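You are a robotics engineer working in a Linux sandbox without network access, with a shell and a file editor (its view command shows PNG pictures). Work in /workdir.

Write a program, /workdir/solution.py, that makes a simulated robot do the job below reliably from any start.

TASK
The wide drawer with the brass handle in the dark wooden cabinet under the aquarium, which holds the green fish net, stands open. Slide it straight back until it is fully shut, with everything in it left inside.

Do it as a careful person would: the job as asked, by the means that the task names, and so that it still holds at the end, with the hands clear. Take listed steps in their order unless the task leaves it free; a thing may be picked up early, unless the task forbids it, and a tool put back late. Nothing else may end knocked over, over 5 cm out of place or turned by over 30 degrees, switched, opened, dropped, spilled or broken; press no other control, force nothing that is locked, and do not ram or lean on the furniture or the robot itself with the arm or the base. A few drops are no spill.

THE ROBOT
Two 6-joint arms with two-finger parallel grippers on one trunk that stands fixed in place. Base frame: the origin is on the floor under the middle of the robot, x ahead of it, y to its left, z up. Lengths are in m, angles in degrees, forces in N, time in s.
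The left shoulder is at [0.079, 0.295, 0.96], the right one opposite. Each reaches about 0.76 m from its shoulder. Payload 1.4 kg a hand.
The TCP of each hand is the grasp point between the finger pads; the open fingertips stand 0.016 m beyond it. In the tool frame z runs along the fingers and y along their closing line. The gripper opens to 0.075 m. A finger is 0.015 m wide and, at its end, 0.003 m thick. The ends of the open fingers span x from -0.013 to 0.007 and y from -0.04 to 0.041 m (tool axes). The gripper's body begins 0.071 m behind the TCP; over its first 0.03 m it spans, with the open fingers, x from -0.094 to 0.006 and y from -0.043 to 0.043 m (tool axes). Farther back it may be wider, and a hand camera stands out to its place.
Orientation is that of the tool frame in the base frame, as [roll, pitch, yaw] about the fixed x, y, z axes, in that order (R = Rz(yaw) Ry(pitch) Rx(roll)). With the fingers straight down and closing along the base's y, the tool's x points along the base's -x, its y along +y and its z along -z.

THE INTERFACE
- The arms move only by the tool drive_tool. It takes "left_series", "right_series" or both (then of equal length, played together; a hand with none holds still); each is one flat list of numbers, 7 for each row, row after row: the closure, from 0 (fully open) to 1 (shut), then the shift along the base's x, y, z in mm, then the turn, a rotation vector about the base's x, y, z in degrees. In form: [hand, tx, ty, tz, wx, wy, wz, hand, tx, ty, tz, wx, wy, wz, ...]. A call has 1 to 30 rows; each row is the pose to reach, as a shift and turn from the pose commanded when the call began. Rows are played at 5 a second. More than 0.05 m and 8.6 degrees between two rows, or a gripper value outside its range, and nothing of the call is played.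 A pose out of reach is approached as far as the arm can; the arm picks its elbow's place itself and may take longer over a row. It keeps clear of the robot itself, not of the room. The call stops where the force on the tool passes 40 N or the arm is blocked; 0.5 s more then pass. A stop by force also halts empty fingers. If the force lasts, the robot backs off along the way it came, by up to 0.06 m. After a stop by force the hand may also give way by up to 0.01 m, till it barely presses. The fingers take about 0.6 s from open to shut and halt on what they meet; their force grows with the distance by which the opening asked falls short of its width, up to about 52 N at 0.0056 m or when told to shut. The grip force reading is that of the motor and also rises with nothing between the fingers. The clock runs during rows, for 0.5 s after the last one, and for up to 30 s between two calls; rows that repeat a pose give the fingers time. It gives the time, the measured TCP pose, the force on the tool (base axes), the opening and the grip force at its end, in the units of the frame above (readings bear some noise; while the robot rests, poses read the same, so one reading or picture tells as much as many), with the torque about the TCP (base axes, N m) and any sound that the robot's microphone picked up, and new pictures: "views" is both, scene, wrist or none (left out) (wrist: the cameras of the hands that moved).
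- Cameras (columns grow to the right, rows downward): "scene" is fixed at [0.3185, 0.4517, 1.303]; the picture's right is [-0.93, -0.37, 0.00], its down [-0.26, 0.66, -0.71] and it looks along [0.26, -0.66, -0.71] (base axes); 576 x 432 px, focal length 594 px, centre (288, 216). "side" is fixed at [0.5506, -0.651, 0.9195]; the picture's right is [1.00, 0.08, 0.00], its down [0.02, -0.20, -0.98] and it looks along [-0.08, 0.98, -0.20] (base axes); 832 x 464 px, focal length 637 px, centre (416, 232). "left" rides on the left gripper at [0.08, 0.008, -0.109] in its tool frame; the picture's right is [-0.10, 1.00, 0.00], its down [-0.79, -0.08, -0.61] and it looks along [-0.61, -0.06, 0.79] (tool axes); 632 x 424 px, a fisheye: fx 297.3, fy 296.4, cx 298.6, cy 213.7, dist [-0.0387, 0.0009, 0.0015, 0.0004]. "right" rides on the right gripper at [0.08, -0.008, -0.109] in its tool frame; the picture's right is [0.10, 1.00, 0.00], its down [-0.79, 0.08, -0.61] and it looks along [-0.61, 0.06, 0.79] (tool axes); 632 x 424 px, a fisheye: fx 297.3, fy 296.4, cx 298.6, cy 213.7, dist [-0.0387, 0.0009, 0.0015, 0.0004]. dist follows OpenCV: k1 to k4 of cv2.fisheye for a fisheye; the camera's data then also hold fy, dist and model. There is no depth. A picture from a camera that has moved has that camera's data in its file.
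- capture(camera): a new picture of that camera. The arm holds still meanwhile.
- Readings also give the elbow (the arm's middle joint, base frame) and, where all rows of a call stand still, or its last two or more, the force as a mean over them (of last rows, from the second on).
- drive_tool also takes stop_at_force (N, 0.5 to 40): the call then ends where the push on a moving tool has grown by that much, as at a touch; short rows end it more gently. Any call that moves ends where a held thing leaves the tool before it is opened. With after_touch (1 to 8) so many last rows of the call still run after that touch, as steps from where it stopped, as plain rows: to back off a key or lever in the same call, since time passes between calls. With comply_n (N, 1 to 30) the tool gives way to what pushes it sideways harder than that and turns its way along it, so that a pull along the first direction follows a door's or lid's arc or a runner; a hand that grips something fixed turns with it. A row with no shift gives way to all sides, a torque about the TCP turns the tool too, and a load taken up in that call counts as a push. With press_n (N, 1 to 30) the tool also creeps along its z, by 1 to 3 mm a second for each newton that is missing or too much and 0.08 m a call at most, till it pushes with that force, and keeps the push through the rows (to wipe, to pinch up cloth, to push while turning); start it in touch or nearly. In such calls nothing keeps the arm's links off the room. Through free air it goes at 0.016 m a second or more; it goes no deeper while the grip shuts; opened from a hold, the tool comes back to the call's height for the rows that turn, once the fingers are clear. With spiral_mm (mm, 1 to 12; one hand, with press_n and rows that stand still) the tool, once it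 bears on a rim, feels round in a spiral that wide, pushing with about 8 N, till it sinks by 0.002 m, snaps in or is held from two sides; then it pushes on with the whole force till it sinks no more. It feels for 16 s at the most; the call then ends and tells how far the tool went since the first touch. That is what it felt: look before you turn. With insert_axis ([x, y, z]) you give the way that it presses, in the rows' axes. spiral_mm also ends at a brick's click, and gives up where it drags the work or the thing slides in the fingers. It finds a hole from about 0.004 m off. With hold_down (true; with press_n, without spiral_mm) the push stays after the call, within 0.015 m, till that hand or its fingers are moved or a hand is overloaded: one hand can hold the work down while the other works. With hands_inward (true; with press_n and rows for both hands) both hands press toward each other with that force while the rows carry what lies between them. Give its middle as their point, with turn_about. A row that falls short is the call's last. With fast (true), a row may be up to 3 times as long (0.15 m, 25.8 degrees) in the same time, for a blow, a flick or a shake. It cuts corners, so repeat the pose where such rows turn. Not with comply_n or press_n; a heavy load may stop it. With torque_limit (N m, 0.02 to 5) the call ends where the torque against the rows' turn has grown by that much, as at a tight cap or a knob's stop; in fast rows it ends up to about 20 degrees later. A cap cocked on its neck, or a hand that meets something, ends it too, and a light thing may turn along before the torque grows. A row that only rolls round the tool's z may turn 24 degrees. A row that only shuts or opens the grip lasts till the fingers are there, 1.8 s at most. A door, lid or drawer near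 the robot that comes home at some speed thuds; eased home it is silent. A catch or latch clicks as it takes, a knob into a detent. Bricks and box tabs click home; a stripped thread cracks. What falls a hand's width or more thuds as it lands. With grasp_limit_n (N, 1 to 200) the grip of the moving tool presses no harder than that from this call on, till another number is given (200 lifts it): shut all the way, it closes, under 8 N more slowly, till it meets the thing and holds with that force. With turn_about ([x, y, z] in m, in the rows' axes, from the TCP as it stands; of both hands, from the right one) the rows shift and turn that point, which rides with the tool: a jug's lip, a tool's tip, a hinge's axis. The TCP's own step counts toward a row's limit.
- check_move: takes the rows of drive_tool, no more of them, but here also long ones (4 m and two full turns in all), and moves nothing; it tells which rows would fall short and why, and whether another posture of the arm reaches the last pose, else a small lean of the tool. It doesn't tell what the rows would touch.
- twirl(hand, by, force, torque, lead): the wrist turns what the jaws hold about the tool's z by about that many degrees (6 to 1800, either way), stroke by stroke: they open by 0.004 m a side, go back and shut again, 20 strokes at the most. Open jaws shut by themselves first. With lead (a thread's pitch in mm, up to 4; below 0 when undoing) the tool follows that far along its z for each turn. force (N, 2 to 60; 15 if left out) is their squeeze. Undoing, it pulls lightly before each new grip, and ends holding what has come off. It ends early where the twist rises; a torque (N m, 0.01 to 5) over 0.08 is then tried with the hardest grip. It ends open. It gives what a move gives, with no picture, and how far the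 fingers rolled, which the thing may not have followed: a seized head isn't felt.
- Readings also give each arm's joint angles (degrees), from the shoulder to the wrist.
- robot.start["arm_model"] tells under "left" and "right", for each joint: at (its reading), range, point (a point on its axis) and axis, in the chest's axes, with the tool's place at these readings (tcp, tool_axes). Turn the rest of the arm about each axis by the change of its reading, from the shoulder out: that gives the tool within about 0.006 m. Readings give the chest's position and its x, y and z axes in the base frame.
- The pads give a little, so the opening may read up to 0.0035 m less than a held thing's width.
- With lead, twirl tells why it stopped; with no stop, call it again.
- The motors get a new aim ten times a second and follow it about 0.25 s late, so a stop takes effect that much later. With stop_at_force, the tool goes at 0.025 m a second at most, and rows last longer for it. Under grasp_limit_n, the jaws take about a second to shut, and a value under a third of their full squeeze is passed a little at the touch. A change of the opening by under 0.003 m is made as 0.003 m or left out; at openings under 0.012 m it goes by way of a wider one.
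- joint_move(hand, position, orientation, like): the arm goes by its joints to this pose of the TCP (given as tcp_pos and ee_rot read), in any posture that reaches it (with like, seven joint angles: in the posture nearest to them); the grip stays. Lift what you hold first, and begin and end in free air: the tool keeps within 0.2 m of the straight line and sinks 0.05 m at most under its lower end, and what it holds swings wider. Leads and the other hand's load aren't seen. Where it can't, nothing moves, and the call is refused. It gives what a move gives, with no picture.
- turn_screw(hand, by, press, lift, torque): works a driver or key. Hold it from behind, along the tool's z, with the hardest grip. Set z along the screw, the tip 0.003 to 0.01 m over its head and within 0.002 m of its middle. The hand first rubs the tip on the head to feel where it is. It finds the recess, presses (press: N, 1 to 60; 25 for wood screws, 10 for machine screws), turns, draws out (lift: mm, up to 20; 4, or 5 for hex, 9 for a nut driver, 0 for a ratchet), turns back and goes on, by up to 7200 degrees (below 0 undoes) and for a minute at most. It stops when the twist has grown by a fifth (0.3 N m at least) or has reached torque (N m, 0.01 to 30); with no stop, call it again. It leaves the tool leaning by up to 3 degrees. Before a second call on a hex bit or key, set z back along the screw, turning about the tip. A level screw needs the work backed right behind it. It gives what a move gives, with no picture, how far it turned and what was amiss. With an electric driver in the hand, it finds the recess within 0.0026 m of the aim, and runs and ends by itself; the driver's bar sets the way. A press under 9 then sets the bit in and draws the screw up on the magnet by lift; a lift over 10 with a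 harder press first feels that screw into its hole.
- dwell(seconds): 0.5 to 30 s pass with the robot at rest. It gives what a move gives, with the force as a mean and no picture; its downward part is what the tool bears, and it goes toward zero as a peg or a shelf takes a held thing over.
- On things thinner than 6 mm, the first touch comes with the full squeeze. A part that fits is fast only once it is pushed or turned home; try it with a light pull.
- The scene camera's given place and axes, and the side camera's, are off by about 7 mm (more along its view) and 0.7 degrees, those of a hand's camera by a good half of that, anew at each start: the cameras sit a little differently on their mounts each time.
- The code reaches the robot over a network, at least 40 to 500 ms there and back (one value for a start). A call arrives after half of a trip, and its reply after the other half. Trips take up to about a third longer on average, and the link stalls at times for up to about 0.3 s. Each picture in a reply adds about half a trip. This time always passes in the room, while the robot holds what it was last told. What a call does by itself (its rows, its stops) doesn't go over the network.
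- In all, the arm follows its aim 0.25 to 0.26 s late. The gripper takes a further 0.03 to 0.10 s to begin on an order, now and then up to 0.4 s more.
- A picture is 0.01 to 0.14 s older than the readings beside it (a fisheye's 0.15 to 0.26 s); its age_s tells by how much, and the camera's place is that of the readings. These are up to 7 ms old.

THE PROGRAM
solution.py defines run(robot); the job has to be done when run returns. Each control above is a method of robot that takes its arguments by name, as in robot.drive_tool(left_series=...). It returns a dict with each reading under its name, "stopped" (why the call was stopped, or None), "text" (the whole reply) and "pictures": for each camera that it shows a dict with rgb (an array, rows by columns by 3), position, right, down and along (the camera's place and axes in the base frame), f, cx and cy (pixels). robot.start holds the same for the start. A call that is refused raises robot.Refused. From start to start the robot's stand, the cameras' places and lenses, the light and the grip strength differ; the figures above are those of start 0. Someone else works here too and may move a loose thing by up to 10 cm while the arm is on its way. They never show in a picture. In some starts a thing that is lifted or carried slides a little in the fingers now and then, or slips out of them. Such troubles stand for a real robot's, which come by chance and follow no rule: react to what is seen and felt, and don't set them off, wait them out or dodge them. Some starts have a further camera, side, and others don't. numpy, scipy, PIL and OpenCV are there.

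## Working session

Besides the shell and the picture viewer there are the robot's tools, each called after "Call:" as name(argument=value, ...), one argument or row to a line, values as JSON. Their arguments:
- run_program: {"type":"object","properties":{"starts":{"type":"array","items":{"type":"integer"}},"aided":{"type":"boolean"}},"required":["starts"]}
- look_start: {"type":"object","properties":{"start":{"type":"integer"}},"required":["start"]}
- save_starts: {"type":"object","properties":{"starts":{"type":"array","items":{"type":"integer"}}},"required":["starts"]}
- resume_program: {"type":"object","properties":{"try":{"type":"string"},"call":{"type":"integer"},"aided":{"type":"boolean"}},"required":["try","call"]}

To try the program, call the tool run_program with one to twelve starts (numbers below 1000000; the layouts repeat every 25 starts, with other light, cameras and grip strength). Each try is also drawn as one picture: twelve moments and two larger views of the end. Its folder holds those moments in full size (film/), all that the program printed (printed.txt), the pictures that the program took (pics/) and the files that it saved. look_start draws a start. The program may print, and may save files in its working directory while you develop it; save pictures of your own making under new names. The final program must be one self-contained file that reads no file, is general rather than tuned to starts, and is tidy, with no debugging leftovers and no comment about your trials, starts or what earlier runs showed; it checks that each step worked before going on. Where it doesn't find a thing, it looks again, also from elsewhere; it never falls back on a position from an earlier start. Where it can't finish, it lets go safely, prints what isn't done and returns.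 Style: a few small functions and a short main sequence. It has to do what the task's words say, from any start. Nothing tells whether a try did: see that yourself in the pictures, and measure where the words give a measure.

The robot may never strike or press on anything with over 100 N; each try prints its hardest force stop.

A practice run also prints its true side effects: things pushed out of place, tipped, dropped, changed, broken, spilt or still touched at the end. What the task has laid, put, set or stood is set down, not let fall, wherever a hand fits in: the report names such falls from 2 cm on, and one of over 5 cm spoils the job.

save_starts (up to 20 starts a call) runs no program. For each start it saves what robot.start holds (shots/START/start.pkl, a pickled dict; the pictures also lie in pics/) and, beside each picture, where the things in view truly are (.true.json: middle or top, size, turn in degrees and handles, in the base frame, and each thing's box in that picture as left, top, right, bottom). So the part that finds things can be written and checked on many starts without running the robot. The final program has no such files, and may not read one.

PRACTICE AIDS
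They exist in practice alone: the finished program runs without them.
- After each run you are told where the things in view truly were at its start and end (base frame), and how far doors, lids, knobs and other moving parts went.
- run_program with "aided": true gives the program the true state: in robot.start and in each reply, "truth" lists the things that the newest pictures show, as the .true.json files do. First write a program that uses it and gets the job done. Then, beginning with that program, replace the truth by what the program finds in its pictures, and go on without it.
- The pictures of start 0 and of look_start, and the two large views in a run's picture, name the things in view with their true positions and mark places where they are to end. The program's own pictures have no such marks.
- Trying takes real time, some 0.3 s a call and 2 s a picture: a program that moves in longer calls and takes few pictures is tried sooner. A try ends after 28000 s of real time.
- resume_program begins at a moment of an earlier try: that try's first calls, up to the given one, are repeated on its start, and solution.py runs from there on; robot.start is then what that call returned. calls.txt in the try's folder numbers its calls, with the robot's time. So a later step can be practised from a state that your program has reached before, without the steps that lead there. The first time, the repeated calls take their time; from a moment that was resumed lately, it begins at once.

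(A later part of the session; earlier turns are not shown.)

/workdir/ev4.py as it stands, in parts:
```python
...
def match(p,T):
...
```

```bash
cd /workdir; cat > clean.py <<'E'
"""Shut the open drawer of the aquarium cabinet.

The two hand cameras locate the drawer's brass handle. The nearer hand then pushes the drawer's
front, beside the handle, slowly away from the robot until it bears on its end stop. A last look
confirms that the drawer has stayed level with the cabinet's doors. Lengths are in m, angles in
degrees, forces in N.
"""
from collections import namedtuple

import cv2
import numpy as np
from scipy.spatial.transform import Rotation

SIDES = {"left": 1, "right": -1}

# A shape is a set of boxes (y, z, width, height) on an upright plane that faces the robot:
# those that show brass, those that show plain wood, and the least score that counts as a match.
Shape = namedtuple("Shape", "brass wood least_score")
HANDLE = Shape(
    brass=[(-0.025, -0.019, 0.04, 0.015), (0.025, -0.019, 0.04, 0.015), (0, 0.02, 0.10, 0.02),
           (-0.054, -0.002, 0.015, 0.025), (0.054, -0.002, 0.015, 0.025)],
    wood=[(0, -0.001, 0.07, 0.01), (0, -0.045, 0.14, 0.025),
          (-0.08, -0.01, 0.02, 0.03), (0.08, -0.01, 0.02, 0.03)],
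    least_score=0.11)
DOOR_KNOBS = Shape(
    brass=[(-0.0215, 0, 0.02, 0.02), (0.0215, 0, 0.02, 0.02)],
    wood=[(0, 0, 0.005, 0.02), (-0.06, 0, 0.03, 0.04), (0.06, 0, 0.03, 0.04),
          (0, -0.04, 0.12, 0.03), (0, 0.04, 0.12, 0.02)],
    least_score=0.38)

# The space ahead of the robot that is searched for a shape.
CELL = 0.0025
SEARCH_X = np.arange(0.42, 0.83, 0.02)
SEARCH_Y, SEARCH_Z = np.meshgrid(np.arange(-0.40, 0.40, CELL), np.arange(0.30, 0.95, CELL))
MAX_RAY_GAP = 0.12

# Places to look from, close to the robot: x, half the distance between the hands, z, tilt.
VIEWS = [(0.39, 0.16, 0.80, 45), (0.39, 0.21, 0.78, 50), (0.39, 0.12, 0.85, 40), (0.38, 0.18, 0.85, 30)]

PUSH_OFFSET = np.array([-0.06, 0.12, -0.025])  # from the handle to where the left hand begins
STROKE = 0.045
STROKE_ROWS = 30
MAX_STROKES = 12
PUSH_FORCE = 28
FLUSH_TOLERANCE = 0.04
ATTEMPTS = 3


def brass_map(rgb):
    """Rate each pixel from 0 to 1 as a small, light, yellowish detail on reddish wood."""
    wood = cv2.medianBlur(rgb, 31).astype(np.float32)
    r, g, b = np.moveaxis(cv2.GaussianBlur(rgb, (0, 0), 0.8) - wood, 2, 0)
    gain = np.minimum.reduce([g, 1.5 * r, 2.5 * g - 1.9 * b, 3 * g - 1.6 * r])
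    return np.clip(gain / (wood[..., 1] + 12), 0, 1) * (wood[..., 0] > wood[..., 1])


def project(picture, points):
    """Give the columns and rows at which a fisheye picture shows points of the base frame."""
    axes = np.array([picture["right"], picture["down"], picture["along"]])
    x, y, z = np.moveaxis((points - picture["position"]) @ axes.T, -1, 0)
    radius = np.hypot(x, y) + 1e-9
    angle = np.arctan2(radius, z)
    scale = angle * np.polyval([*picture["dist"][::-1], 1], angle ** 2) / radius
    return (np.float32(picture["cx"] + picture["f"] * scale * x),
            np.float32(picture["cy"] + picture["fy"] * scale * y))


def box_mean(plane, y, z, width, height):
    """Give, for each cell of a plane, the mean over a box at that offset from it."""
    mean = cv2.blur(plane, (round(width / CELL) | 1, round(height / CELL) | 1))
    return np.roll(mean, (-round(z / CELL), -round(y / CELL)), (0, 1))


def sight(picture, shape):
    """Give the direction from the camera to the shape, or None if the picture doesn't show it."""
    brass = brass_map(np.ascontiguousarray(picture["rgb"], dtype=np.uint8))
    best, ray = shape.least_score, None
    for x in SEARCH_X:
        points = np.dstack([np.full_like(SEARCH_Y, x), SEARCH_Y, SEARCH_Z])
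        plane = cv2.remap(brass, *project(picture, points), cv2.INTER_LINEAR)
        score = (np.min([box_mean(plane, *box) for box in shape.brass], axis=0)
                 - 1.5 * np.max([box_mean(plane, *box) for box in shape.wood], axis=0))
        _, peak, _, (column, row) = cv2.minMaxLoc(cv2.GaussianBlur(score, (0, 0), 1))
        if peak > best:
            best, ray = peak, points[row, column] - picture["position"]
    return ray


def locate(pictures, shape):
    """Triangulate a shape from both hand cameras; None unless they agree on it."""
    left, right = (np.array(pictures[hand]["position"]) for hand in SIDES)
    left_ray, right_ray = (sight(pictures[hand], shape) for hand in SIDES)
    if left_ray is None or right_ray is None:
        return None
    along = np.linalg.lstsq(np.column_stack([left_ray, -right_ray]), right - left, rcond=None)[0]
    on_left, on_right = left + along[0] * left_ray, right + along[1] * right_ray
    agree = np.linalg.norm(on_left - on_right) < MAX_RAY_GAP and np.all(abs(along - 1) < 0.35)
    return (on_left + on_right) / 2 if agree else None


class Arms:
    """Drives the hands, fingers shut, and keeps the latest readings."""

    def __init__(self, robot):
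        self.robot, self.state = robot, robot.start

    def position(self, hand):
        return np.array(self.state[f"{hand}_tcp_pos"])

    def force(self, hand):
        return float(np.linalg.norm(self.state[f"{hand}_wrist_force"]))

    def shift(self, moves, rows, **options):
        """Play each hand's (shift, turn) in even rows; tell whether the call ran to its end."""
        parts = np.arange(1, rows + 1) / rows
        for hand, (shift, turn) in moves.items():
            steps = np.outer(parts, np.r_[np.multiply(shift, 1000), turn])
            options[f"{hand}_series"] = np.insert(steps, 0, 1, axis=1).ravel().tolist()
        self.state = self.robot.drive_tool(**options)
        return not self.state["stopped"]

    def go(self, goals, **options):
        """Bring each hand to (position, forward tilt from straight down); tell whether it got there."""
        moves = {}
        for hand, (position, tilt) in goals.items():
            wanted = Rotation.from_euler("xyz", [180, tilt, 180], degrees=True)
            present = Rotation.from_euler("xyz", self.state[f"{hand}_ee_rot"], degrees=True)
            moves[hand] = position - self.position(hand), (wanted * present.inv()).as_rotvec(degrees=True)
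        rows = max(max(np.linalg.norm(shift) / 0.018, np.linalg.norm(turn) / 4) for shift, turn in moves.values())
        return self.shift(moves, min(int(rows) + 2, 30), **options) and all(
            np.linalg.norm(position - self.position(hand)) < 0.025 for hand, (position, _) in goals.items())


def find(arms, *shapes):
    """Look from one view after another until one shows all the shapes; give their places or None."""
    for x, y, z, tilt in VIEWS:
        arms.go({hand: (np.array([x, side * y, z]), tilt) for hand, side in SIDES.items()}, views="wrist")
        places = [locate(arms.state["pictures"], shape) for shape in shapes]
        if all(place is not None for place in places):
            return places
    return None


def push_tilt(x):
    """Level the hand as far as the wrist allows at this reach, so that only its fingertips touch."""
    return float(np.interp(x, [0.42, 0.64], [56, 80]))


def slide_to_stop(arms, hand):
    """Push straight ahead until two firm pushes in a row end at the same depth; tell whether they did."""
    last_stop = -np.inf
    for _ in range(MAX_STROKES):
        before = arms.position(hand)[0]
        turn = push_tilt(before) - push_tilt(before + STROKE)
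        ran_free = arms.shift({hand: ([STROKE, 0, 0], [0, turn, 0])}, STROKE_ROWS,
                              stop_at_force=max(PUSH_FORCE - arms.force(hand), 4))
        depth = arms.position(hand)[0]
        if not ran_free:
            if depth - last_stop < 0.003:
                return True
            last_stop = depth
        elif depth - before < 0.005:
            return False
    return False


def back_off(arms, hand):
    """Draw the hand straight back, clear of the drawer and its handle."""
    x = arms.position(hand)[0]
    goal = max(x - 0.08, min(x, VIEWS[0][0]))
    arms.shift({hand: ([goal - x, 0, 0], [0, push_tilt(x) - push_tilt(goal), 0])}, 8)


def shut_drawer(arms):
    """Make one attempt; give what went wrong, or None once the drawer is shut."""
    found = find(arms, HANDLE)
    if found is None:
        return "its brass handle was not found"
    hand = "left" if found[0][1] >= 0 else "right"
    start = found[0] + PUSH_OFFSET * [1, SIDES[hand], 1]
    try:
        if not arms.go({hand: (start, push_tilt(start[0]))}):
            return "the hand did not get in front of it"
        if not slide_to_stop(arms, hand):
            return "the hand did not feel its end stop"
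    finally:
        back_off(arms, hand)
    found = find(arms, HANDLE, DOOR_KNOBS)
    if found is None:
        return "it came to a stop, but could not be seen to be level with the doors"
    handle, knobs = found
    if knobs[0] - handle[0] > FLUSH_TOLERANCE:
        return f"it still stands out by about {knobs[0] - handle[0]:.2f} m"
    return None


def run(robot):
    arms = Arms(robot)
    for _ in range(ATTEMPTS):
        try:
            problem = shut_drawer(arms)
        except robot.Refused as refusal:
            problem = f"a move was refused ({refusal})"
        if problem is None:
            print("The drawer is shut and the hands are clear.")
            return
    print(f"Not done: the drawer is not known to be shut, since {problem}.")
E
cat > dbg.txt <<'E'

_shift=Arms.shift
def shift(self,moves,rows,**o):
    r=_shift(self,moves,rows,**o); h=list(moves)[0]; s=self.state
    if len(moves)==1 and (s['stopped'] or s.get('heard') or VERBOSE): print(h[0],s['time_s'],s[h+'_tcp_pos'],s[h+'_ee_rot'][1],s[h+'_wrist_force'],'j5',s[h+'_joint angles'][4],(s['stopped'] or '')[11:14],s.get('heard',''))
    return r
Arms.shift=shift
_locate=locate
def locate(p,sh):
    r=_locate(p,sh); print('H' if sh is HANDLE else 'K',None if r is None else np.round(r,3)); return r
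E
(cat clean.py dbg.txt; echo "VERBOSE=True") > solution.py; python -c "
import solution as S,numpy as np
from scipy.spatial.transform import Rotation as R
print(R.from_euler('xyz',[180,60,180],degrees=True).as_matrix().round(2))"
```

```text
[[-0.5   0.    0.87]
 [ 0.    1.    0.  ]
 [-0.87  0.   -0.5 ]]
```

Call:
run_program(
  starts=[18,4,5,7],
)

```text
start 18: the program ran to its end; ended at 46 s after 10 calls; force stops 0; side effects: none; picture: runs/007_start18/film.png
truly, at the start (base frame, m): cabinet drawer middle [0.673, 0.046, 0.619], slid to 0.15 (shut 0.0, open 0.25); brass bail handle middle [0.546, 0.05, 0.682], turned to -0.0 degrees (shut 0.0, open 80.0); algae scrubber middle [0.63, 0.07, 0.584], turned -90.0 degrees; new filter cartridge middle [0.71, 0.255, 0.585], turned -90.0 degrees
truly, at the end (base frame, m): cabinet drawer middle [0.823, 0.046, 0.619], slid to -0.0 (shut 0.0, open 0.25); brass bail handle middle [0.696, 0.05, 0.682], turned to -0.0 degrees (shut 0.0, open 80.0)
truly, parts that move: cabinet drawer slides from 0 (shut) to 250 (open) mm: 150 at the start, -0 to 150 on the way, -0 at the end; brass bail handle turns from 0 (shut) to 80 (open) degrees: -0 at the start, -0 to -0 on the way, -0 at the end; left cabinet door turns from 0 (shut) to 105 (open) degrees: 0 at the start, 0 to 0 on the way, 0 at the end; right cabinet door turns from 0 (shut) to 105 (open) degrees: 0 at the start, 0 to 0 on the way, 0 at the end
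H [0.549 0.043 0.707]
l 6.4 [0.4861, 0.1627, 0.6804] 63.4 [-1.6, 0.8, 4.0] j5 -73.0  
l 13.1 [0.5335, 0.1613, 0.6833] 68.8 [-2.5, 0.4, 2.9] j5 -73.9  
l 19.8 [0.5643, 0.1622, 0.6678] 70.4 [-8.5, 0.7, 5.6] j5 -72.1  
l 26.5 [0.6109, 0.1629, 0.6668] 75.6 [-10.9, 2.5, 7.8] j5 -71.6  
l 33.2 [0.6583, 0.163, 0.6664] 79.1 [-11.9, 3.0, 8.2] j5 -66.8  
l 37.7 [0.6888, 0.1618, 0.6789] 81.1 [0.3, -0.8, -1.2] j5 -62.1 row thud
l 39.6 [0.6879, 0.1627, 0.6759] 80.9 [3.0, -0.7, -2.7] j5 -62.2 row 
l 41.9 [0.6053, 0.1662, 0.6687] 76.9 [2.5, -0.7, -4.8] j5 -75.1  
H [0.707 0.041 0.707]
K [0.669 0.034 0.504]
The drawer is shut and the hands are clear.

start 4: the program ran to its end; ended at 52 s after 11 calls; force stops 0; side effects: none; picture: runs/007_start4/film.png
truly, at the start (base frame, m): cabinet drawer middle [0.623, -0.004, 0.619], slid to 0.15 (shut 0.0, open 0.25); brass bail handle middle [0.496, 0.0, 0.682], turned to -0.0 degrees (shut 0.0, open 80.0); algae scrubber middle [0.58, 0.019, 0.584], turned -90.0 degrees; fish net middle [0.69, -0.094, 0.587], turned -90.0 degrees; new filter cartridge middle [0.66, 0.205, 0.585], turned -90.0 degrees; new filter cartridge middle [0.66, 0.27, 0.585], turned -90.0 degrees
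truly, at the end (base frame, m): cabinet drawer middle [0.773, -0.004, 0.619], slid to -0.0 (shut 0.0, open 0.25); brass bail handle middle [0.646, 0.0, 0.682], turned to -0.0 degrees (shut 0.0, open 80.0); algae scrubber middle [0.73, 0.019, 0.584], turned -90.0 degrees; new filter cartridge middle [0.81, 0.205, 0.585], turned -90.0 degrees
truly, parts that move: cabinet drawer slides from 0 (shut) to 250 (open) mm: 150 at the start, -0 to 150 on the way, -0 at the end; brass bail handle turns from 0 (shut) to 80 (open) degrees: -0 at the start, -0 to -0 on the way, -0 at the end; right cabinet door turns from 0 (shut) to 105 (open) degrees: 0 at the start, 0 to 0 on the way, 0 at the end; left cabinet door turns from 0 (shut) to 105 (open) degrees: 0 at the start, 0 to 0 on the way, 0 at the end; feeding flap turns from 0 (shut) to 100 (open) degrees: -0 at the start, -0 to -0 on the way, -0 at the end
H [ 0.494 -0.011  0.692]
r 6.7 [0.4316, -0.1334, 0.6653] 56.9 [-0.1, 0.3, 3.7] j5 -66.0  
r 13.5 [0.4778, -0.1308, 0.6679] 62.3 [-1.4, 1.2, 4.1] j5 -68.7  
r 20.3 [0.512, -0.1312, 0.6596] 65.7 [-7.4, -0.9, 8.1] j5 -70.3  
r 27.1 [0.5553, -0.1303, 0.6563] 70.0 [-8.3, -0.3, 6.4] j5 -70.5  
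r 34.0 [0.5994, -0.1298, 0.6545] 74.6 [-9.0, -0.6, 5.6] j5 -69.7  
r 40.8 [0.6488, -0.1293, 0.6531] 78.7 [-6.8, -1.2, 5.2] j5 -65.9  
r 43.5 [0.6574, -0.1277, 0.6585] 80.1 [-1.3, 0.3, 1.0] j5 -65.5 row 
r 45.8 [0.6582, -0.1269, 0.659] 80.6 [-1.2, 0.7, -2.0] j5 -65.8 row 
r 48.2 [0.5742, -0.1313, 0.6492] 72.2 [3.4, 0.3, -5.1] j5 -71.3  
H [ 0.619 -0.005  0.697]
K [ 0.619 -0.023  0.48 ]
The drawer is shut and the hands are clear.

start 5: the program ran to its end; ended at 49 s after 11 calls; force stops 0; side effects: none; picture: runs/007_start5/film.png
truly, at the start (base frame, m): cabinet drawer middle [0.673, -0.004, 0.619], slid to 0.15 (shut 0.0, open 0.25); brass bail handle middle [0.546, 0.0, 0.682], turned to -0.0 degrees (shut 0.0, open 80.0); algae scrubber middle [0.63, 0.019, 0.584], turned -90.0 degrees; new filter cartridge middle [0.71, 0.205, 0.585], turned -90.0 degrees
truly, at the end (base frame, m): cabinet drawer middle [0.823, -0.004, 0.619], slid to -0.0 (shut 0.0, open 0.25); brass bail handle middle [0.696, 0.0, 0.682], turned to -0.0 degrees (shut 0.0, open 80.0)
truly, parts that move: cabinet drawer slides from 0 (shut) to 250 (open) mm: 150 at the start, -0 to 150 on the way, -0 at the end; brass bail handle turns from 0 (shut) to 80 (open) degrees: -0 at the start, -0 to -0 on the way, -0 at the end; right cabinet door turns from 0 (shut) to 105 (open) degrees: 0 at the start, 0 to 0 on the way, 0 at the end; left cabinet door turns from 0 (shut) to 105 (open) degrees: 0 at the start, 0 to 0 on the way, 0 at the end
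H [ 0.55  -0.001  0.681]
r 6.6 [0.4873, -0.1229, 0.6521] 63.1 [-0.7, -2.0, 3.3] j5 -68.7  
r 13.2 [0.5326, -0.1211, 0.6549] 68.5 [-1.1, -0.5, 3.2] j5 -70.5  
r 19.8 [0.5669, -0.1186, 0.6447] 71.4 [-9.1, -0.6, 5.8] j5 -69.8  
r 26.4 [0.6113, -0.1177, 0.6417] 76.1 [-8.8, -0.8, 4.8] j5 -68.7  
r 33.0 [0.6576, -0.1167, 0.6408] 79.3 [-7.3, -0.6, 3.7] j5 -63.1  
r 39.6 [0.7068, -0.1168, 0.6438] 80.0 [-8.7, -2.0, 5.5] j5 -50.4  
r 40.9 [0.7079, -0.1157, 0.6434] 80.2 [-2.5, -0.9, 0.7] j5 -50.0 row 
r 42.6 [0.7053, -0.1146, 0.6389] 80.2 [1.5, 1.0, -2.5] j5 -50.3 row 
r 44.8 [0.6248, -0.1206, 0.6344] 77.6 [3.3, 0.7, -5.8] j5 -68.4  
H [0.694 0.005 0.679]
K [ 0.69  -0.003  0.441]
The drawer is shut and the hands are clear.

start 7: the program ran to its end; ended at 51 s after 11 calls; force stops 0; side effects: none; picture: runs/007_start7/film.png
truly, at the start (base frame, m): cabinet drawer middle [0.623, -0.004, 0.619], slid to 0.15 (shut 0.0, open 0.25); brass bail handle middle [0.496, 0.0, 0.682], turned to -0.0 degrees (shut 0.0, open 80.0); algae scrubber middle [0.58, 0.019, 0.584], turned -90.0 degrees; new filter cartridge middle [0.66, 0.205, 0.585], turned -90.0 degrees; new filter cartridge middle [0.66, 0.27, 0.585], turned -90.0 degrees; fish net middle [0.69, -0.094, 0.587], turned -90.0 degrees
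truly, at the end (base frame, m): cabinet drawer middle [0.773, -0.004, 0.619], slid to -0.0 (shut 0.0, open 0.25); brass bail handle middle [0.646, 0.0, 0.682], turned to -0.0 degrees (shut 0.0, open 80.0); algae scrubber middle [0.73, 0.019, 0.584], turned -90.0 degrees; new filter cartridge middle [0.81, 0.205, 0.585], turned -90.0 degrees
truly, parts that move: cabinet drawer slides from 0 (shut) to 250 (open) mm: 150 at the start, -0 to 150 on the way, -0 at the end; brass bail handle turns from 0 (shut) to 80 (open) degrees: -0 at the start, -0 to -0 on the way, -0 at the end; right cabinet door turns from 0 (shut) to 105 (open) degrees: 0 at the start, 0 to 0 on the way, 0 at the end; left cabinet door turns from 0 (shut) to 105 (open) degrees: 0 at the start, 0 to 0 on the way, 0 at the end; feeding flap turns from 0 (shut) to 100 (open) degrees: -0 at the start, -0 to -0 on the way, -0 at the end
H [ 0.477 -0.007  0.715]
r 6.2 [0.4159, -0.1271, 0.6889] 55.8 [-1.3, -1.8, 4.7] j5 -61.5  
r 12.9 [0.4612, -0.1254, 0.6946] 60.9 [-1.9, -0.4, 1.8] j5 -64.5  
r 19.7 [0.4967, -0.1249, 0.6888] 64.3 [-8.0, -0.4, 5.3] j5 -66.2  
r 26.4 [0.5378, -0.125, 0.6814] 67.9 [-7.6, -0.2, 7.0] j5 -67.1  
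r 33.1 [0.583, -0.1252, 0.6809] 72.7 [-7.9, -0.1, 5.2] j5 -67.7  
r 39.8 [0.6325, -0.1258, 0.6796] 78.0 [-8.3, -2.3, 6.7] j5 -67.0  
r 42.4 [0.6431, -0.1256, 0.6893] 80.0 [-1.5, 0.3, -0.7] j5 -67.3 row thud
r 44.6 [0.6432, -0.1253, 0.689] 80.2 [1.3, 1.7, -1.7] j5 -67.6 row 
r 47.0 [0.5618, -0.1294, 0.6822] 71.4 [2.7, 0.4, -6.9] j5 -69.7  
H [ 0.61  -0.007  0.719]
K [ 0.586 -0.007  0.528]
The drawer is shut and the hands are clear.
```

View /workdir/runs/007_start7/film.png

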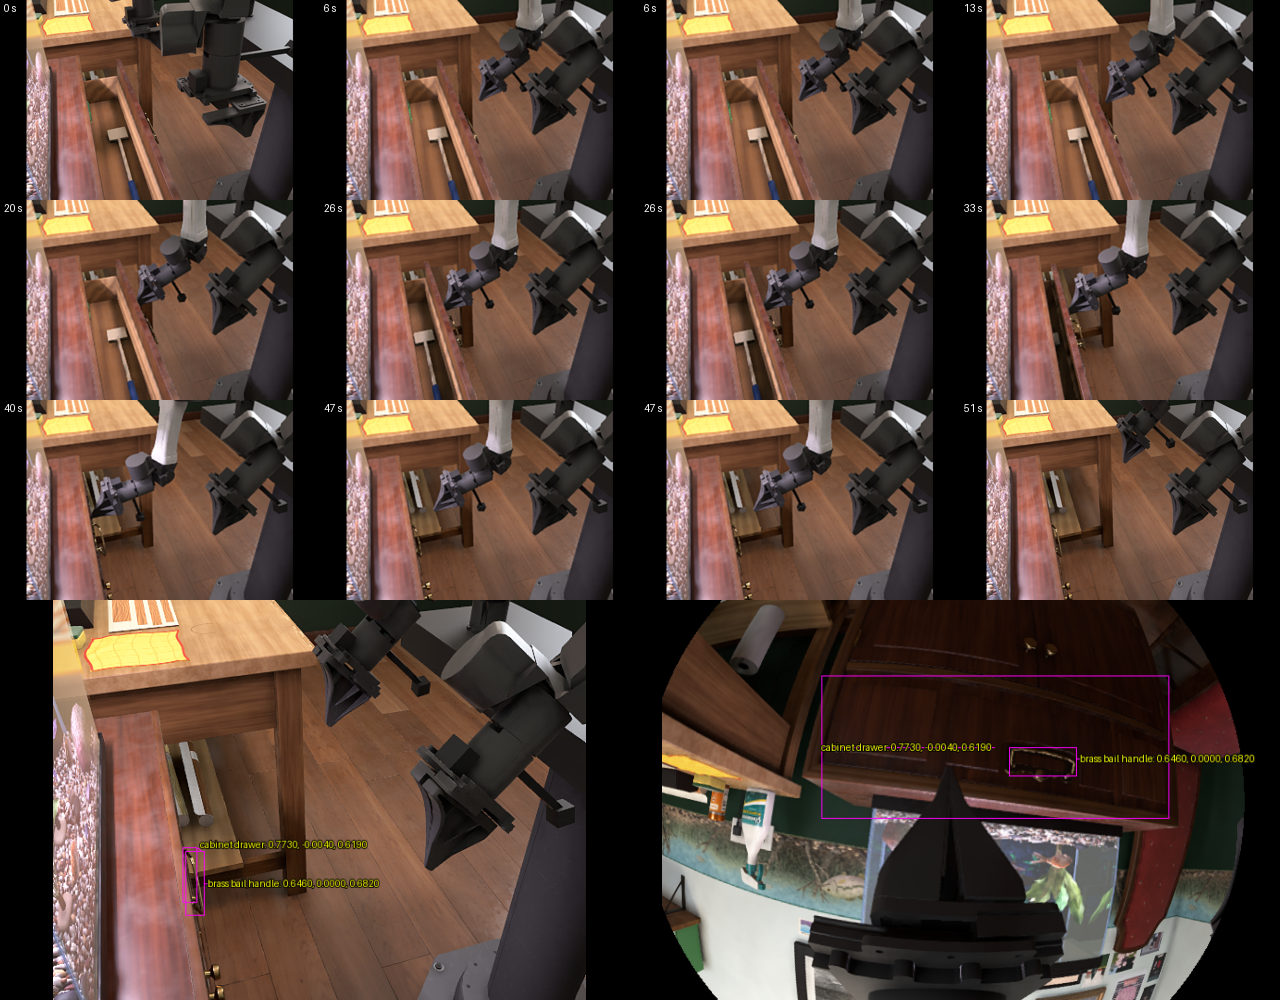

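```bash
cd /workdir; (cat clean.py dbg.txt; echo "VERBOSE=False
STROKE=0.024; MAX_STROKES=20") > solution.py
```

```text
(no output)
```

Call:
run_program(
  starts=[18,7,1,3],
)

```text
start 18: the program ran to its end; ended at 74 s after 14 calls; force stops 0; side effects: none; picture: runs/008_start18/film.png
truly, at the start (base frame, m): cabinet drawer middle [0.673, 0.046, 0.619], slid to 0.15 (shut 0.0, open 0.25); brass bail handle middle [0.546, 0.05, 0.682], turned to -0.0 degrees (shut 0.0, open 80.0); algae scrubber middle [0.63, 0.07, 0.584], turned -90.0 degrees; new filter cartridge middle [0.71, 0.255, 0.585], turned -90.0 degrees
truly, at the end (base frame, m): cabinet drawer middle [0.823, 0.046, 0.619], slid to -0.0 (shut 0.0, open 0.25); brass bail handle middle [0.696, 0.05, 0.682], turned to -0.0 degrees (shut 0.0, open 80.0)
truly, parts that move: cabinet drawer slides from 0 (shut) to 250 (open) mm: 150 at the start, -0 to 150 on the way, -0 at the end; brass bail handle turns from 0 (shut) to 80 (open) degrees: -0 at the start, -0 to -0 on the way, -0 at the end; left cabinet door turns from 0 (shut) to 105 (open) degrees: 0 at the start, 0 to 0 on the way, 0 at the end; right cabinet door turns from 0 (shut) to 105 (open) degrees: 0 at the start, 0 to 0 on the way, 0 at the end
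H [0.549 0.043 0.707]
l 64.8 [0.6886, 0.1617, 0.6782] 81.4 [-0.7, -0.9, -0.3] j5 -62.5 row thud
l 67.5 [0.6879, 0.1616, 0.6769] 81.4 [1.9, -2.3, -1.3] j5 -62.6 row 
H [0.7   0.041 0.71 ]
K [0.671 0.035 0.501]
The drawer is shut and the hands are clear.

start 7: the program ran to its end; ended at 82 s after 15 calls; force stops 0; side effects: none; picture: runs/008_start7/film.png
truly, at the start (base frame, m): cabinet drawer middle [0.623, -0.004, 0.619], slid to 0.15 (shut 0.0, open 0.25); brass bail handle middle [0.496, 0.0, 0.682], turned to -0.0 degrees (shut 0.0, open 80.0); algae scrubber middle [0.58, 0.019, 0.584], turned -90.0 degrees; new filter cartridge middle [0.66, 0.205, 0.585], turned -90.0 degrees; new filter cartridge middle [0.66, 0.27, 0.585], turned -90.0 degrees; fish net middle [0.69, -0.094, 0.587], turned -90.0 degrees
truly, at the end (base frame, m): cabinet drawer middle [0.773, -0.004, 0.619], slid to -0.0 (shut 0.0, open 0.25); brass bail handle middle [0.646, 0.0, 0.682], turned to -0.0 degrees (shut 0.0, open 80.0); algae scrubber middle [0.73, 0.019, 0.584], turned -90.0 degrees; new filter cartridge middle [0.81, 0.205, 0.585], turned -90.0 degrees
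truly, parts that move: cabinet drawer slides from 0 (shut) to 250 (open) mm: 150 at the start, -0 to 150 on the way, -0 at the end; brass bail handle turns from 0 (shut) to 80 (open) degrees: -0 at the start, -0 to -0 on the way, -0 at the end; right cabinet door turns from 0 (shut) to 105 (open) degrees: 0 at the start, 0 to 0 on the way, 0 at the end; left cabinet door turns from 0 (shut) to 105 (open) degrees: 0 at the start, 0 to 0 on the way, 0 at the end; feeding flap turns from 0 (shut) to 100 (open) degrees: -0 at the start, -0 to -0 on the way, -0 at the end
H [ 0.477 -0.007  0.715]
r 72.5 [0.6435, -0.1258, 0.6886] 80.1 [1.0, 0.1, 2.0] j5 -67.4 row thud
r 76.0 [0.6434, -0.1252, 0.6885] 80.5 [1.4, 0.6, -1.4] j5 -68.0 row 
H [ 0.614 -0.009  0.718]
K [ 0.588 -0.011  0.526]
The drawer is shut and the hands are clear.

start 1: the program ran to its end; ended at 84 s after 15 calls; force stops 0; side effects: none; picture: runs/008_start1/film.png
truly, at the start (base frame, m): cabinet drawer middle [0.623, -0.004, 0.619], slid to 0.15 (shut 0.0, open 0.25); brass bail handle middle [0.496, 0.0, 0.682], turned to -0.0 degrees (shut 0.0, open 80.0); new filter cartridge middle [0.66, 0.205, 0.585], turned -90.0 degrees; fish net middle [0.69, -0.094, 0.587], turned -90.0 degrees; new filter cartridge middle [0.66, 0.27, 0.585], turned -90.0 degrees
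truly, at the end (base frame, m): cabinet drawer middle [0.773, -0.004, 0.619], slid to -0.0 (shut 0.0, open 0.25); brass bail handle middle [0.646, 0.0, 0.682], turned to -0.0 degrees (shut 0.0, open 80.0); new filter cartridge middle [0.812, 0.205, 0.585], turned -90.0 degrees
truly, parts that move: cabinet drawer slides from 0 (shut) to 250 (open) mm: 150 at the start, -0 to 150 on the way, -0 at the end; brass bail handle turns from 0 (shut) to 80 (open) degrees: -0 at the start, -0 to -0 on the way, -0 at the end; left cabinet door turns from 0 (shut) to 105 (open) degrees: 0 at the start, 0 to 0 on the way, 0 at the end; right cabinet door turns from 0 (shut) to 105 (open) degrees: 0 at the start, 0 to 0 on the way, 0 at the end
H [0.487 0.003 0.722]
l 69.7 [0.638, 0.124, 0.6917] 79.4 [-7.0, 2.9, 5.4] j5 -67.2  thud
l 73.0 [0.6383, 0.1221, 0.6877] 78.9 [1.2, -0.9, 0.0] j5 -66.2 row 
l 77.2 [0.6384, 0.1204, 0.6814] 77.3 [0.4, -1.2, -1.0] j5 -63.6 row 
H [0.63  0.002 0.727]
K [ 0.614 -0.005  0.529]
The drawer is shut and the hands are clear.

start 3: the program ran to its end; ended at 77 s after 15 calls; force stops 0; side effects: none; picture: runs/008_start3/film.png
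truly, at the start (base frame, m): cabinet drawer middle [0.673, 0.046, 0.619], slid to 0.15 (shut 0.0, open 0.25); brass bail handle middle [0.546, 0.05, 0.682], turned to -0.0 degrees (shut 0.0, open 80.0); algae scrubber middle [0.63, 0.069, 0.584], turned -90.0 degrees; new filter cartridge middle [0.71, 0.255, 0.585], turned -90.0 degrees; new filter cartridge middle [0.71, 0.32, 0.585], turned -90.0 degrees
truly, at the end (base frame, m): cabinet drawer middle [0.823, 0.046, 0.619], slid to -0.0 (shut 0.0, open 0.25); brass bail handle middle [0.696, 0.05, 0.682], turned to -0.0 degrees (shut 0.0, open 80.0)
truly, parts that move: cabinet drawer slides from 0 (shut) to 250 (open) mm: 150 at the start, -0 to 150 on the way, -0 at the end; brass bail handle turns from 0 (shut) to 80 (open) degrees: -0 at the start, -0 to -0 on the way, -0 at the end; left cabinet door turns from 0 (shut) to 105 (open) degrees: 0 at the start, 0 to 0 on the way, 0 at the end; right cabinet door turns from 0 (shut) to 105 (open) degrees: 0 at the start, 0 to 0 on the way, 0 at the end
H [0.532 0.051 0.708]
l 68.1 [0.6927, 0.1686, 0.6854] 81.2 [0.5, 0.7, -0.6] j5 -61.7 row thud
l 70.5 [0.6925, 0.1681, 0.6851] 81.2 [0.9, -0.3, -0.4] j5 -61.6 row 
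H [0.673 0.054 0.71 ]
K [0.657 0.039 0.508]
The drawer is shut and the hands are clear.
```

```bash
cd /workdir; sed -i 's/\[-0.06, 0.12, -0.025\]/[-0.06, 0.12, -0.035]/; s/\[0.42, 0.64\], \[56, 80\]/[0.42, 0.66], [57, 87]/' clean.py; (cat clean.py dbg.txt; echo "VERBOSE=True") > solution.py
```

```text
(no output)
```

Call:
run_program(
  starts=[18,7,1,3],
)

```text
start 18: the program ran to its end; ended at 46 s after 10 calls; force stops 0; side effects: none; picture: runs/009_start18/film.png
truly, at the start (base frame, m): cabinet drawer middle [0.673, 0.046, 0.619], slid to 0.15 (shut 0.0, open 0.25); brass bail handle middle [0.546, 0.05, 0.682], turned to -0.0 degrees (shut 0.0, open 80.0); algae scrubber middle [0.63, 0.07, 0.584], turned -90.0 degrees; new filter cartridge middle [0.71, 0.255, 0.585], turned -90.0 degrees
truly, at the end (base frame, m): cabinet drawer middle [0.823, 0.046, 0.619], slid to 0.0 (shut 0.0, open 0.25); brass bail handle middle [0.696, 0.05, 0.682], turned to -0.0 degrees (shut 0.0, open 80.0)
truly, parts that move: cabinet drawer slides from 0 (shut) to 250 (open) mm: 150 at the start, -0 to 150 on the way, 0 at the end; brass bail handle turns from 0 (shut) to 80 (open) degrees: -0 at the start, -0 to -0 on the way, -0 at the end; left cabinet door turns from 0 (shut) to 105 (open) degrees: 0 at the start, 0 to 0 on the way, 0 at the end; right cabinet door turns from 0 (shut) to 105 (open) degrees: 0 at the start, 0 to 0 on the way, 0 at the end
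H [0.548 0.04  0.709]
l 6.4 [0.4864, 0.1602, 0.6737] 65.1 [-2.1, 0.7, 3.4] j5 -76.6  
l 13.1 [0.533, 0.159, 0.6757] 71.2 [-1.8, 0.0, 2.9] j5 -78.7  
l 19.8 [0.5657, 0.1604, 0.6631] 73.9 [-8.7, 1.0, 6.1] j5 -78.1  
l 26.5 [0.6121, 0.161, 0.6618] 79.6 [-9.4, 2.0, 5.4] j5 -77.6  
l 33.2 [0.6592, 0.1616, 0.6612] 85.6 [-9.7, 0.7, 5.4] j5 -75.6  
l 37.3 [0.6871, 0.1604, 0.6735] 87.7 [-1.3, -1.2, 1.1] j5 -71.4 row thud
l 39.0 [0.6868, 0.16, 0.6732] 88.3 [0.0, -0.2, 0.3] j5 -72.1 row 
l 41.3 [0.6038, 0.1635, 0.6614] 79.9 [2.7, -0.9, -5.0] j5 -79.9  
H [0.711 0.043 0.705]
K [0.674 0.037 0.499]
The drawer is shut and the hands are clear.

start 7: the program ran to its end; ended at 51 s after 11 calls; force stops 0; side effects: none; picture: runs/009_start7/film.png
truly, at the start (base frame, m): cabinet drawer middle [0.623, -0.004, 0.619], slid to 0.15 (shut 0.0, open 0.25); brass bail handle middle [0.496, 0.0, 0.682], turned to -0.0 degrees (shut 0.0, open 80.0); algae scrubber middle [0.58, 0.019, 0.584], turned -90.0 degrees; new filter cartridge middle [0.66, 0.205, 0.585], turned -90.0 degrees; new filter cartridge middle [0.66, 0.27, 0.585], turned -90.0 degrees; fish net middle [0.69, -0.094, 0.587], turned -90.0 degrees
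truly, at the end (base frame, m): cabinet drawer middle [0.773, -0.004, 0.619], slid to 0.0 (shut 0.0, open 0.25); brass bail handle middle [0.646, 0.0, 0.682], turned to -0.0 degrees (shut 0.0, open 80.0); algae scrubber middle [0.73, 0.019, 0.584], turned -90.0 degrees; new filter cartridge middle [0.81, 0.205, 0.585], turned -90.0 degrees
truly, parts that move: cabinet drawer slides from 0 (shut) to 250 (open) mm: 150 at the start, -0 to 150 on the way, 0 at the end; brass bail handle turns from 0 (shut) to 80 (open) degrees: -0 at the start, -0 to -0 on the way, -0 at the end; right cabinet door turns from 0 (shut) to 105 (open) degrees: 0 at the start, 0 to 0 on the way, 0 at the end; left cabinet door turns from 0 (shut) to 105 (open) degrees: 0 at the start, 0 to 0 on the way, 0 at the end
H [ 0.477 -0.007  0.716]
r 6.2 [0.4157, -0.1267, 0.6808] 56.9 [-0.8, -1.0, 3.6] j5 -65.0  
r 12.9 [0.4606, -0.1254, 0.6845] 62.6 [-1.5, 0.1, 3.2] j5 -69.4  
r 19.6 [0.4964, -0.1263, 0.679] 66.8 [-6.5, -0.9, 5.8] j5 -72.4  
r 26.3 [0.5394, -0.1263, 0.6731] 71.4 [-7.6, -1.0, 7.9] j5 -74.0  
r 33.1 [0.584, -0.1264, 0.6725] 76.8 [-8.0, 0.1, 5.3] j5 -74.9  
r 39.8 [0.6342, -0.1268, 0.6719] 83.0 [-4.5, -0.3, 2.8] j5 -74.5  
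r 42.7 [0.6424, -0.1247, 0.6804] 86.2 [-0.9, 0.4, -0.5] j5 -76.6 row thud
r 44.9 [0.6426, -0.123, 0.6793] 86.4 [0.1, 2.0, -0.4] j5 -76.7 row 
r 47.2 [0.5617, -0.1274, 0.6722] 75.7 [3.1, -0.1, -3.8] j5 -77.4  
H [ 0.614 -0.007  0.717]
K [ 0.588 -0.009  0.525]
The drawer is shut and the hands are clear.

start 1: the program ran to its end; ended at 51 s after 10 calls; force stops 0; side effects: none; picture: runs/009_start1/film.png
truly, at the start (base frame, m): cabinet drawer middle [0.623, -0.004, 0.619], slid to 0.15 (shut 0.0, open 0.25); brass bail handle middle [0.496, 0.0, 0.682], turned to -0.0 degrees (shut 0.0, open 80.0); new filter cartridge middle [0.66, 0.205, 0.585], turned -90.0 degrees; fish net middle [0.69, -0.094, 0.587], turned -90.0 degrees; new filter cartridge middle [0.66, 0.27, 0.585], turned -90.0 degrees
truly, at the end (base frame, m): cabinet drawer middle [0.773, -0.004, 0.619], slid to -0.0 (shut 0.0, open 0.25); brass bail handle middle [0.646, 0.0, 0.682], turned to -0.0 degrees (shut 0.0, open 80.0); new filter cartridge middle [0.812, 0.205, 0.585], turned -90.0 degrees
truly, parts that move: cabinet drawer slides from 0 (shut) to 250 (open) mm: 150 at the start, -0 to 150 on the way, -0 at the end; brass bail handle turns from 0 (shut) to 80 (open) degrees: -0 at the start, -0 to -0 on the way, -0 at the end; left cabinet door turns from 0 (shut) to 105 (open) degrees: 0 at the start, 0 to 0 on the way, 0 at the end; right cabinet door turns from 0 (shut) to 105 (open) degrees: 0 at the start, 0 to 0 on the way, 0 at the end
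H [0.487 0.002 0.723]
l 6.8 [0.4251, 0.1251, 0.6852] 57.3 [-1.6, 0.0, 2.3] j5 -63.4  
l 13.9 [0.4706, 0.1228, 0.6871] 63.3 [-1.9, -0.7, 4.6] j5 -68.3  
l 20.8 [0.5003, 0.1231, 0.674] 65.8 [-9.5, 2.3, 8.7] j5 -70.1  
l 27.8 [0.5455, 0.1239, 0.6712] 71.3 [-7.4, 1.6, 5.8] j5 -72.6  
l 34.8 [0.5913, 0.124, 0.6702] 76.9 [-10.1, 1.0, 8.5] j5 -73.7  
l 41.4 [0.6372, 0.1225, 0.6827] 84.4 [-0.9, 0.3, 1.3] j5 -75.0 row thud
l 44.2 [0.637, 0.1222, 0.6799] 85.2 [0.3, -1.0, -1.1] j5 -76.2 row 
l 46.8 [0.5575, 0.1244, 0.6746] 74.6 [1.7, 0.5, -2.3] j5 -75.7  
H [ 0.631 -0.     0.725]
K [ 0.611 -0.006  0.529]
The drawer is shut and the hands are clear.

start 3: the program ran to its end; ended at 49 s after 11 calls; force stops 0; side effects: none; picture: runs/009_start3/film.png
truly, at the start (base frame, m): cabinet drawer middle [0.673, 0.046, 0.619], slid to 0.15 (shut 0.0, open 0.25); brass bail handle middle [0.546, 0.05, 0.682], turned to -0.0 degrees (shut 0.0, open 80.0); algae scrubber middle [0.63, 0.069, 0.584], turned -90.0 degrees; new filter cartridge middle [0.71, 0.255, 0.585], turned -90.0 degrees; new filter cartridge middle [0.71, 0.32, 0.585], turned -90.0 degrees
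truly, at the end (base frame, m): cabinet drawer middle [0.823, 0.046, 0.619], slid to 0.0 (shut 0.0, open 0.25); brass bail handle middle [0.696, 0.05, 0.682], turned to -0.0 degrees (shut 0.0, open 80.0)
truly, parts that move: cabinet drawer slides from 0 (shut) to 250 (open) mm: 150 at the start, -0 to 150 on the way, 0 at the end; brass bail handle turns from 0 (shut) to 80 (open) degrees: -0 at the start, -0 to -0 on the way, -0 at the end; left cabinet door turns from 0 (shut) to 105 (open) degrees: 0 at the start, 0 to 0 on the way, 0 at the end; right cabinet door turns from 0 (shut) to 105 (open) degrees: 0 at the start, 0 to 0 on the way, 0 at the end
H [0.532 0.051 0.708]
l 6.0 [0.4686, 0.1695, 0.6757] 63.5 [-1.5, -0.1, 3.9] j5 -78.0  
l 12.6 [0.5166, 0.1688, 0.6766] 69.5 [-1.1, -1.2, 2.5] j5 -79.7  
l 19.2 [0.5516, 0.17, 0.6675] 73.4 [-8.1, -0.2, 5.5] j5 -80.5  
l 25.8 [0.5969, 0.1703, 0.6652] 78.5 [-7.8, -0.2, 7.4] j5 -79.7  
l 32.4 [0.643, 0.171, 0.6644] 84.2 [-9.2, 1.4, 5.0] j5 -78.0  
l 39.2 [0.6914, 0.1691, 0.6787] 89.6 [0.2, -0.7, -2.1] j5 -73.3 row thud
l 41.0 [0.6906, 0.1691, 0.6753] 89.6 [3.6, -1.6, -5.7] j5 -73.4 row 
l 43.1 [0.6097, 0.172, 0.6666] 81.6 [1.2, -0.6, -4.1] j5 -81.9  
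H None
K [0.654 0.038 0.508]
H [0.692 0.054 0.708]
K [0.678 0.042 0.494]
The drawer is shut and the hands are clear.
```

```bash
cd /workdir; (cat clean.py; cat <<'E'

_run=run
def tour(arms):
    for x, y, z, tilt in VIEWS:
        ok=arms.go({hand: (np.array([x, side * y, z]), tilt) for hand, side in SIDES.items()}, views="wrist")
        if not ok: print('view not reached',x,y,z,tilt,arms.state['stopped'])
def run(robot):
    arms=Arms(robot); tour(arms)
    print(shut_drawer(arms)); tour(arms)
E
) > solution.py
```

```text
(no output)
```

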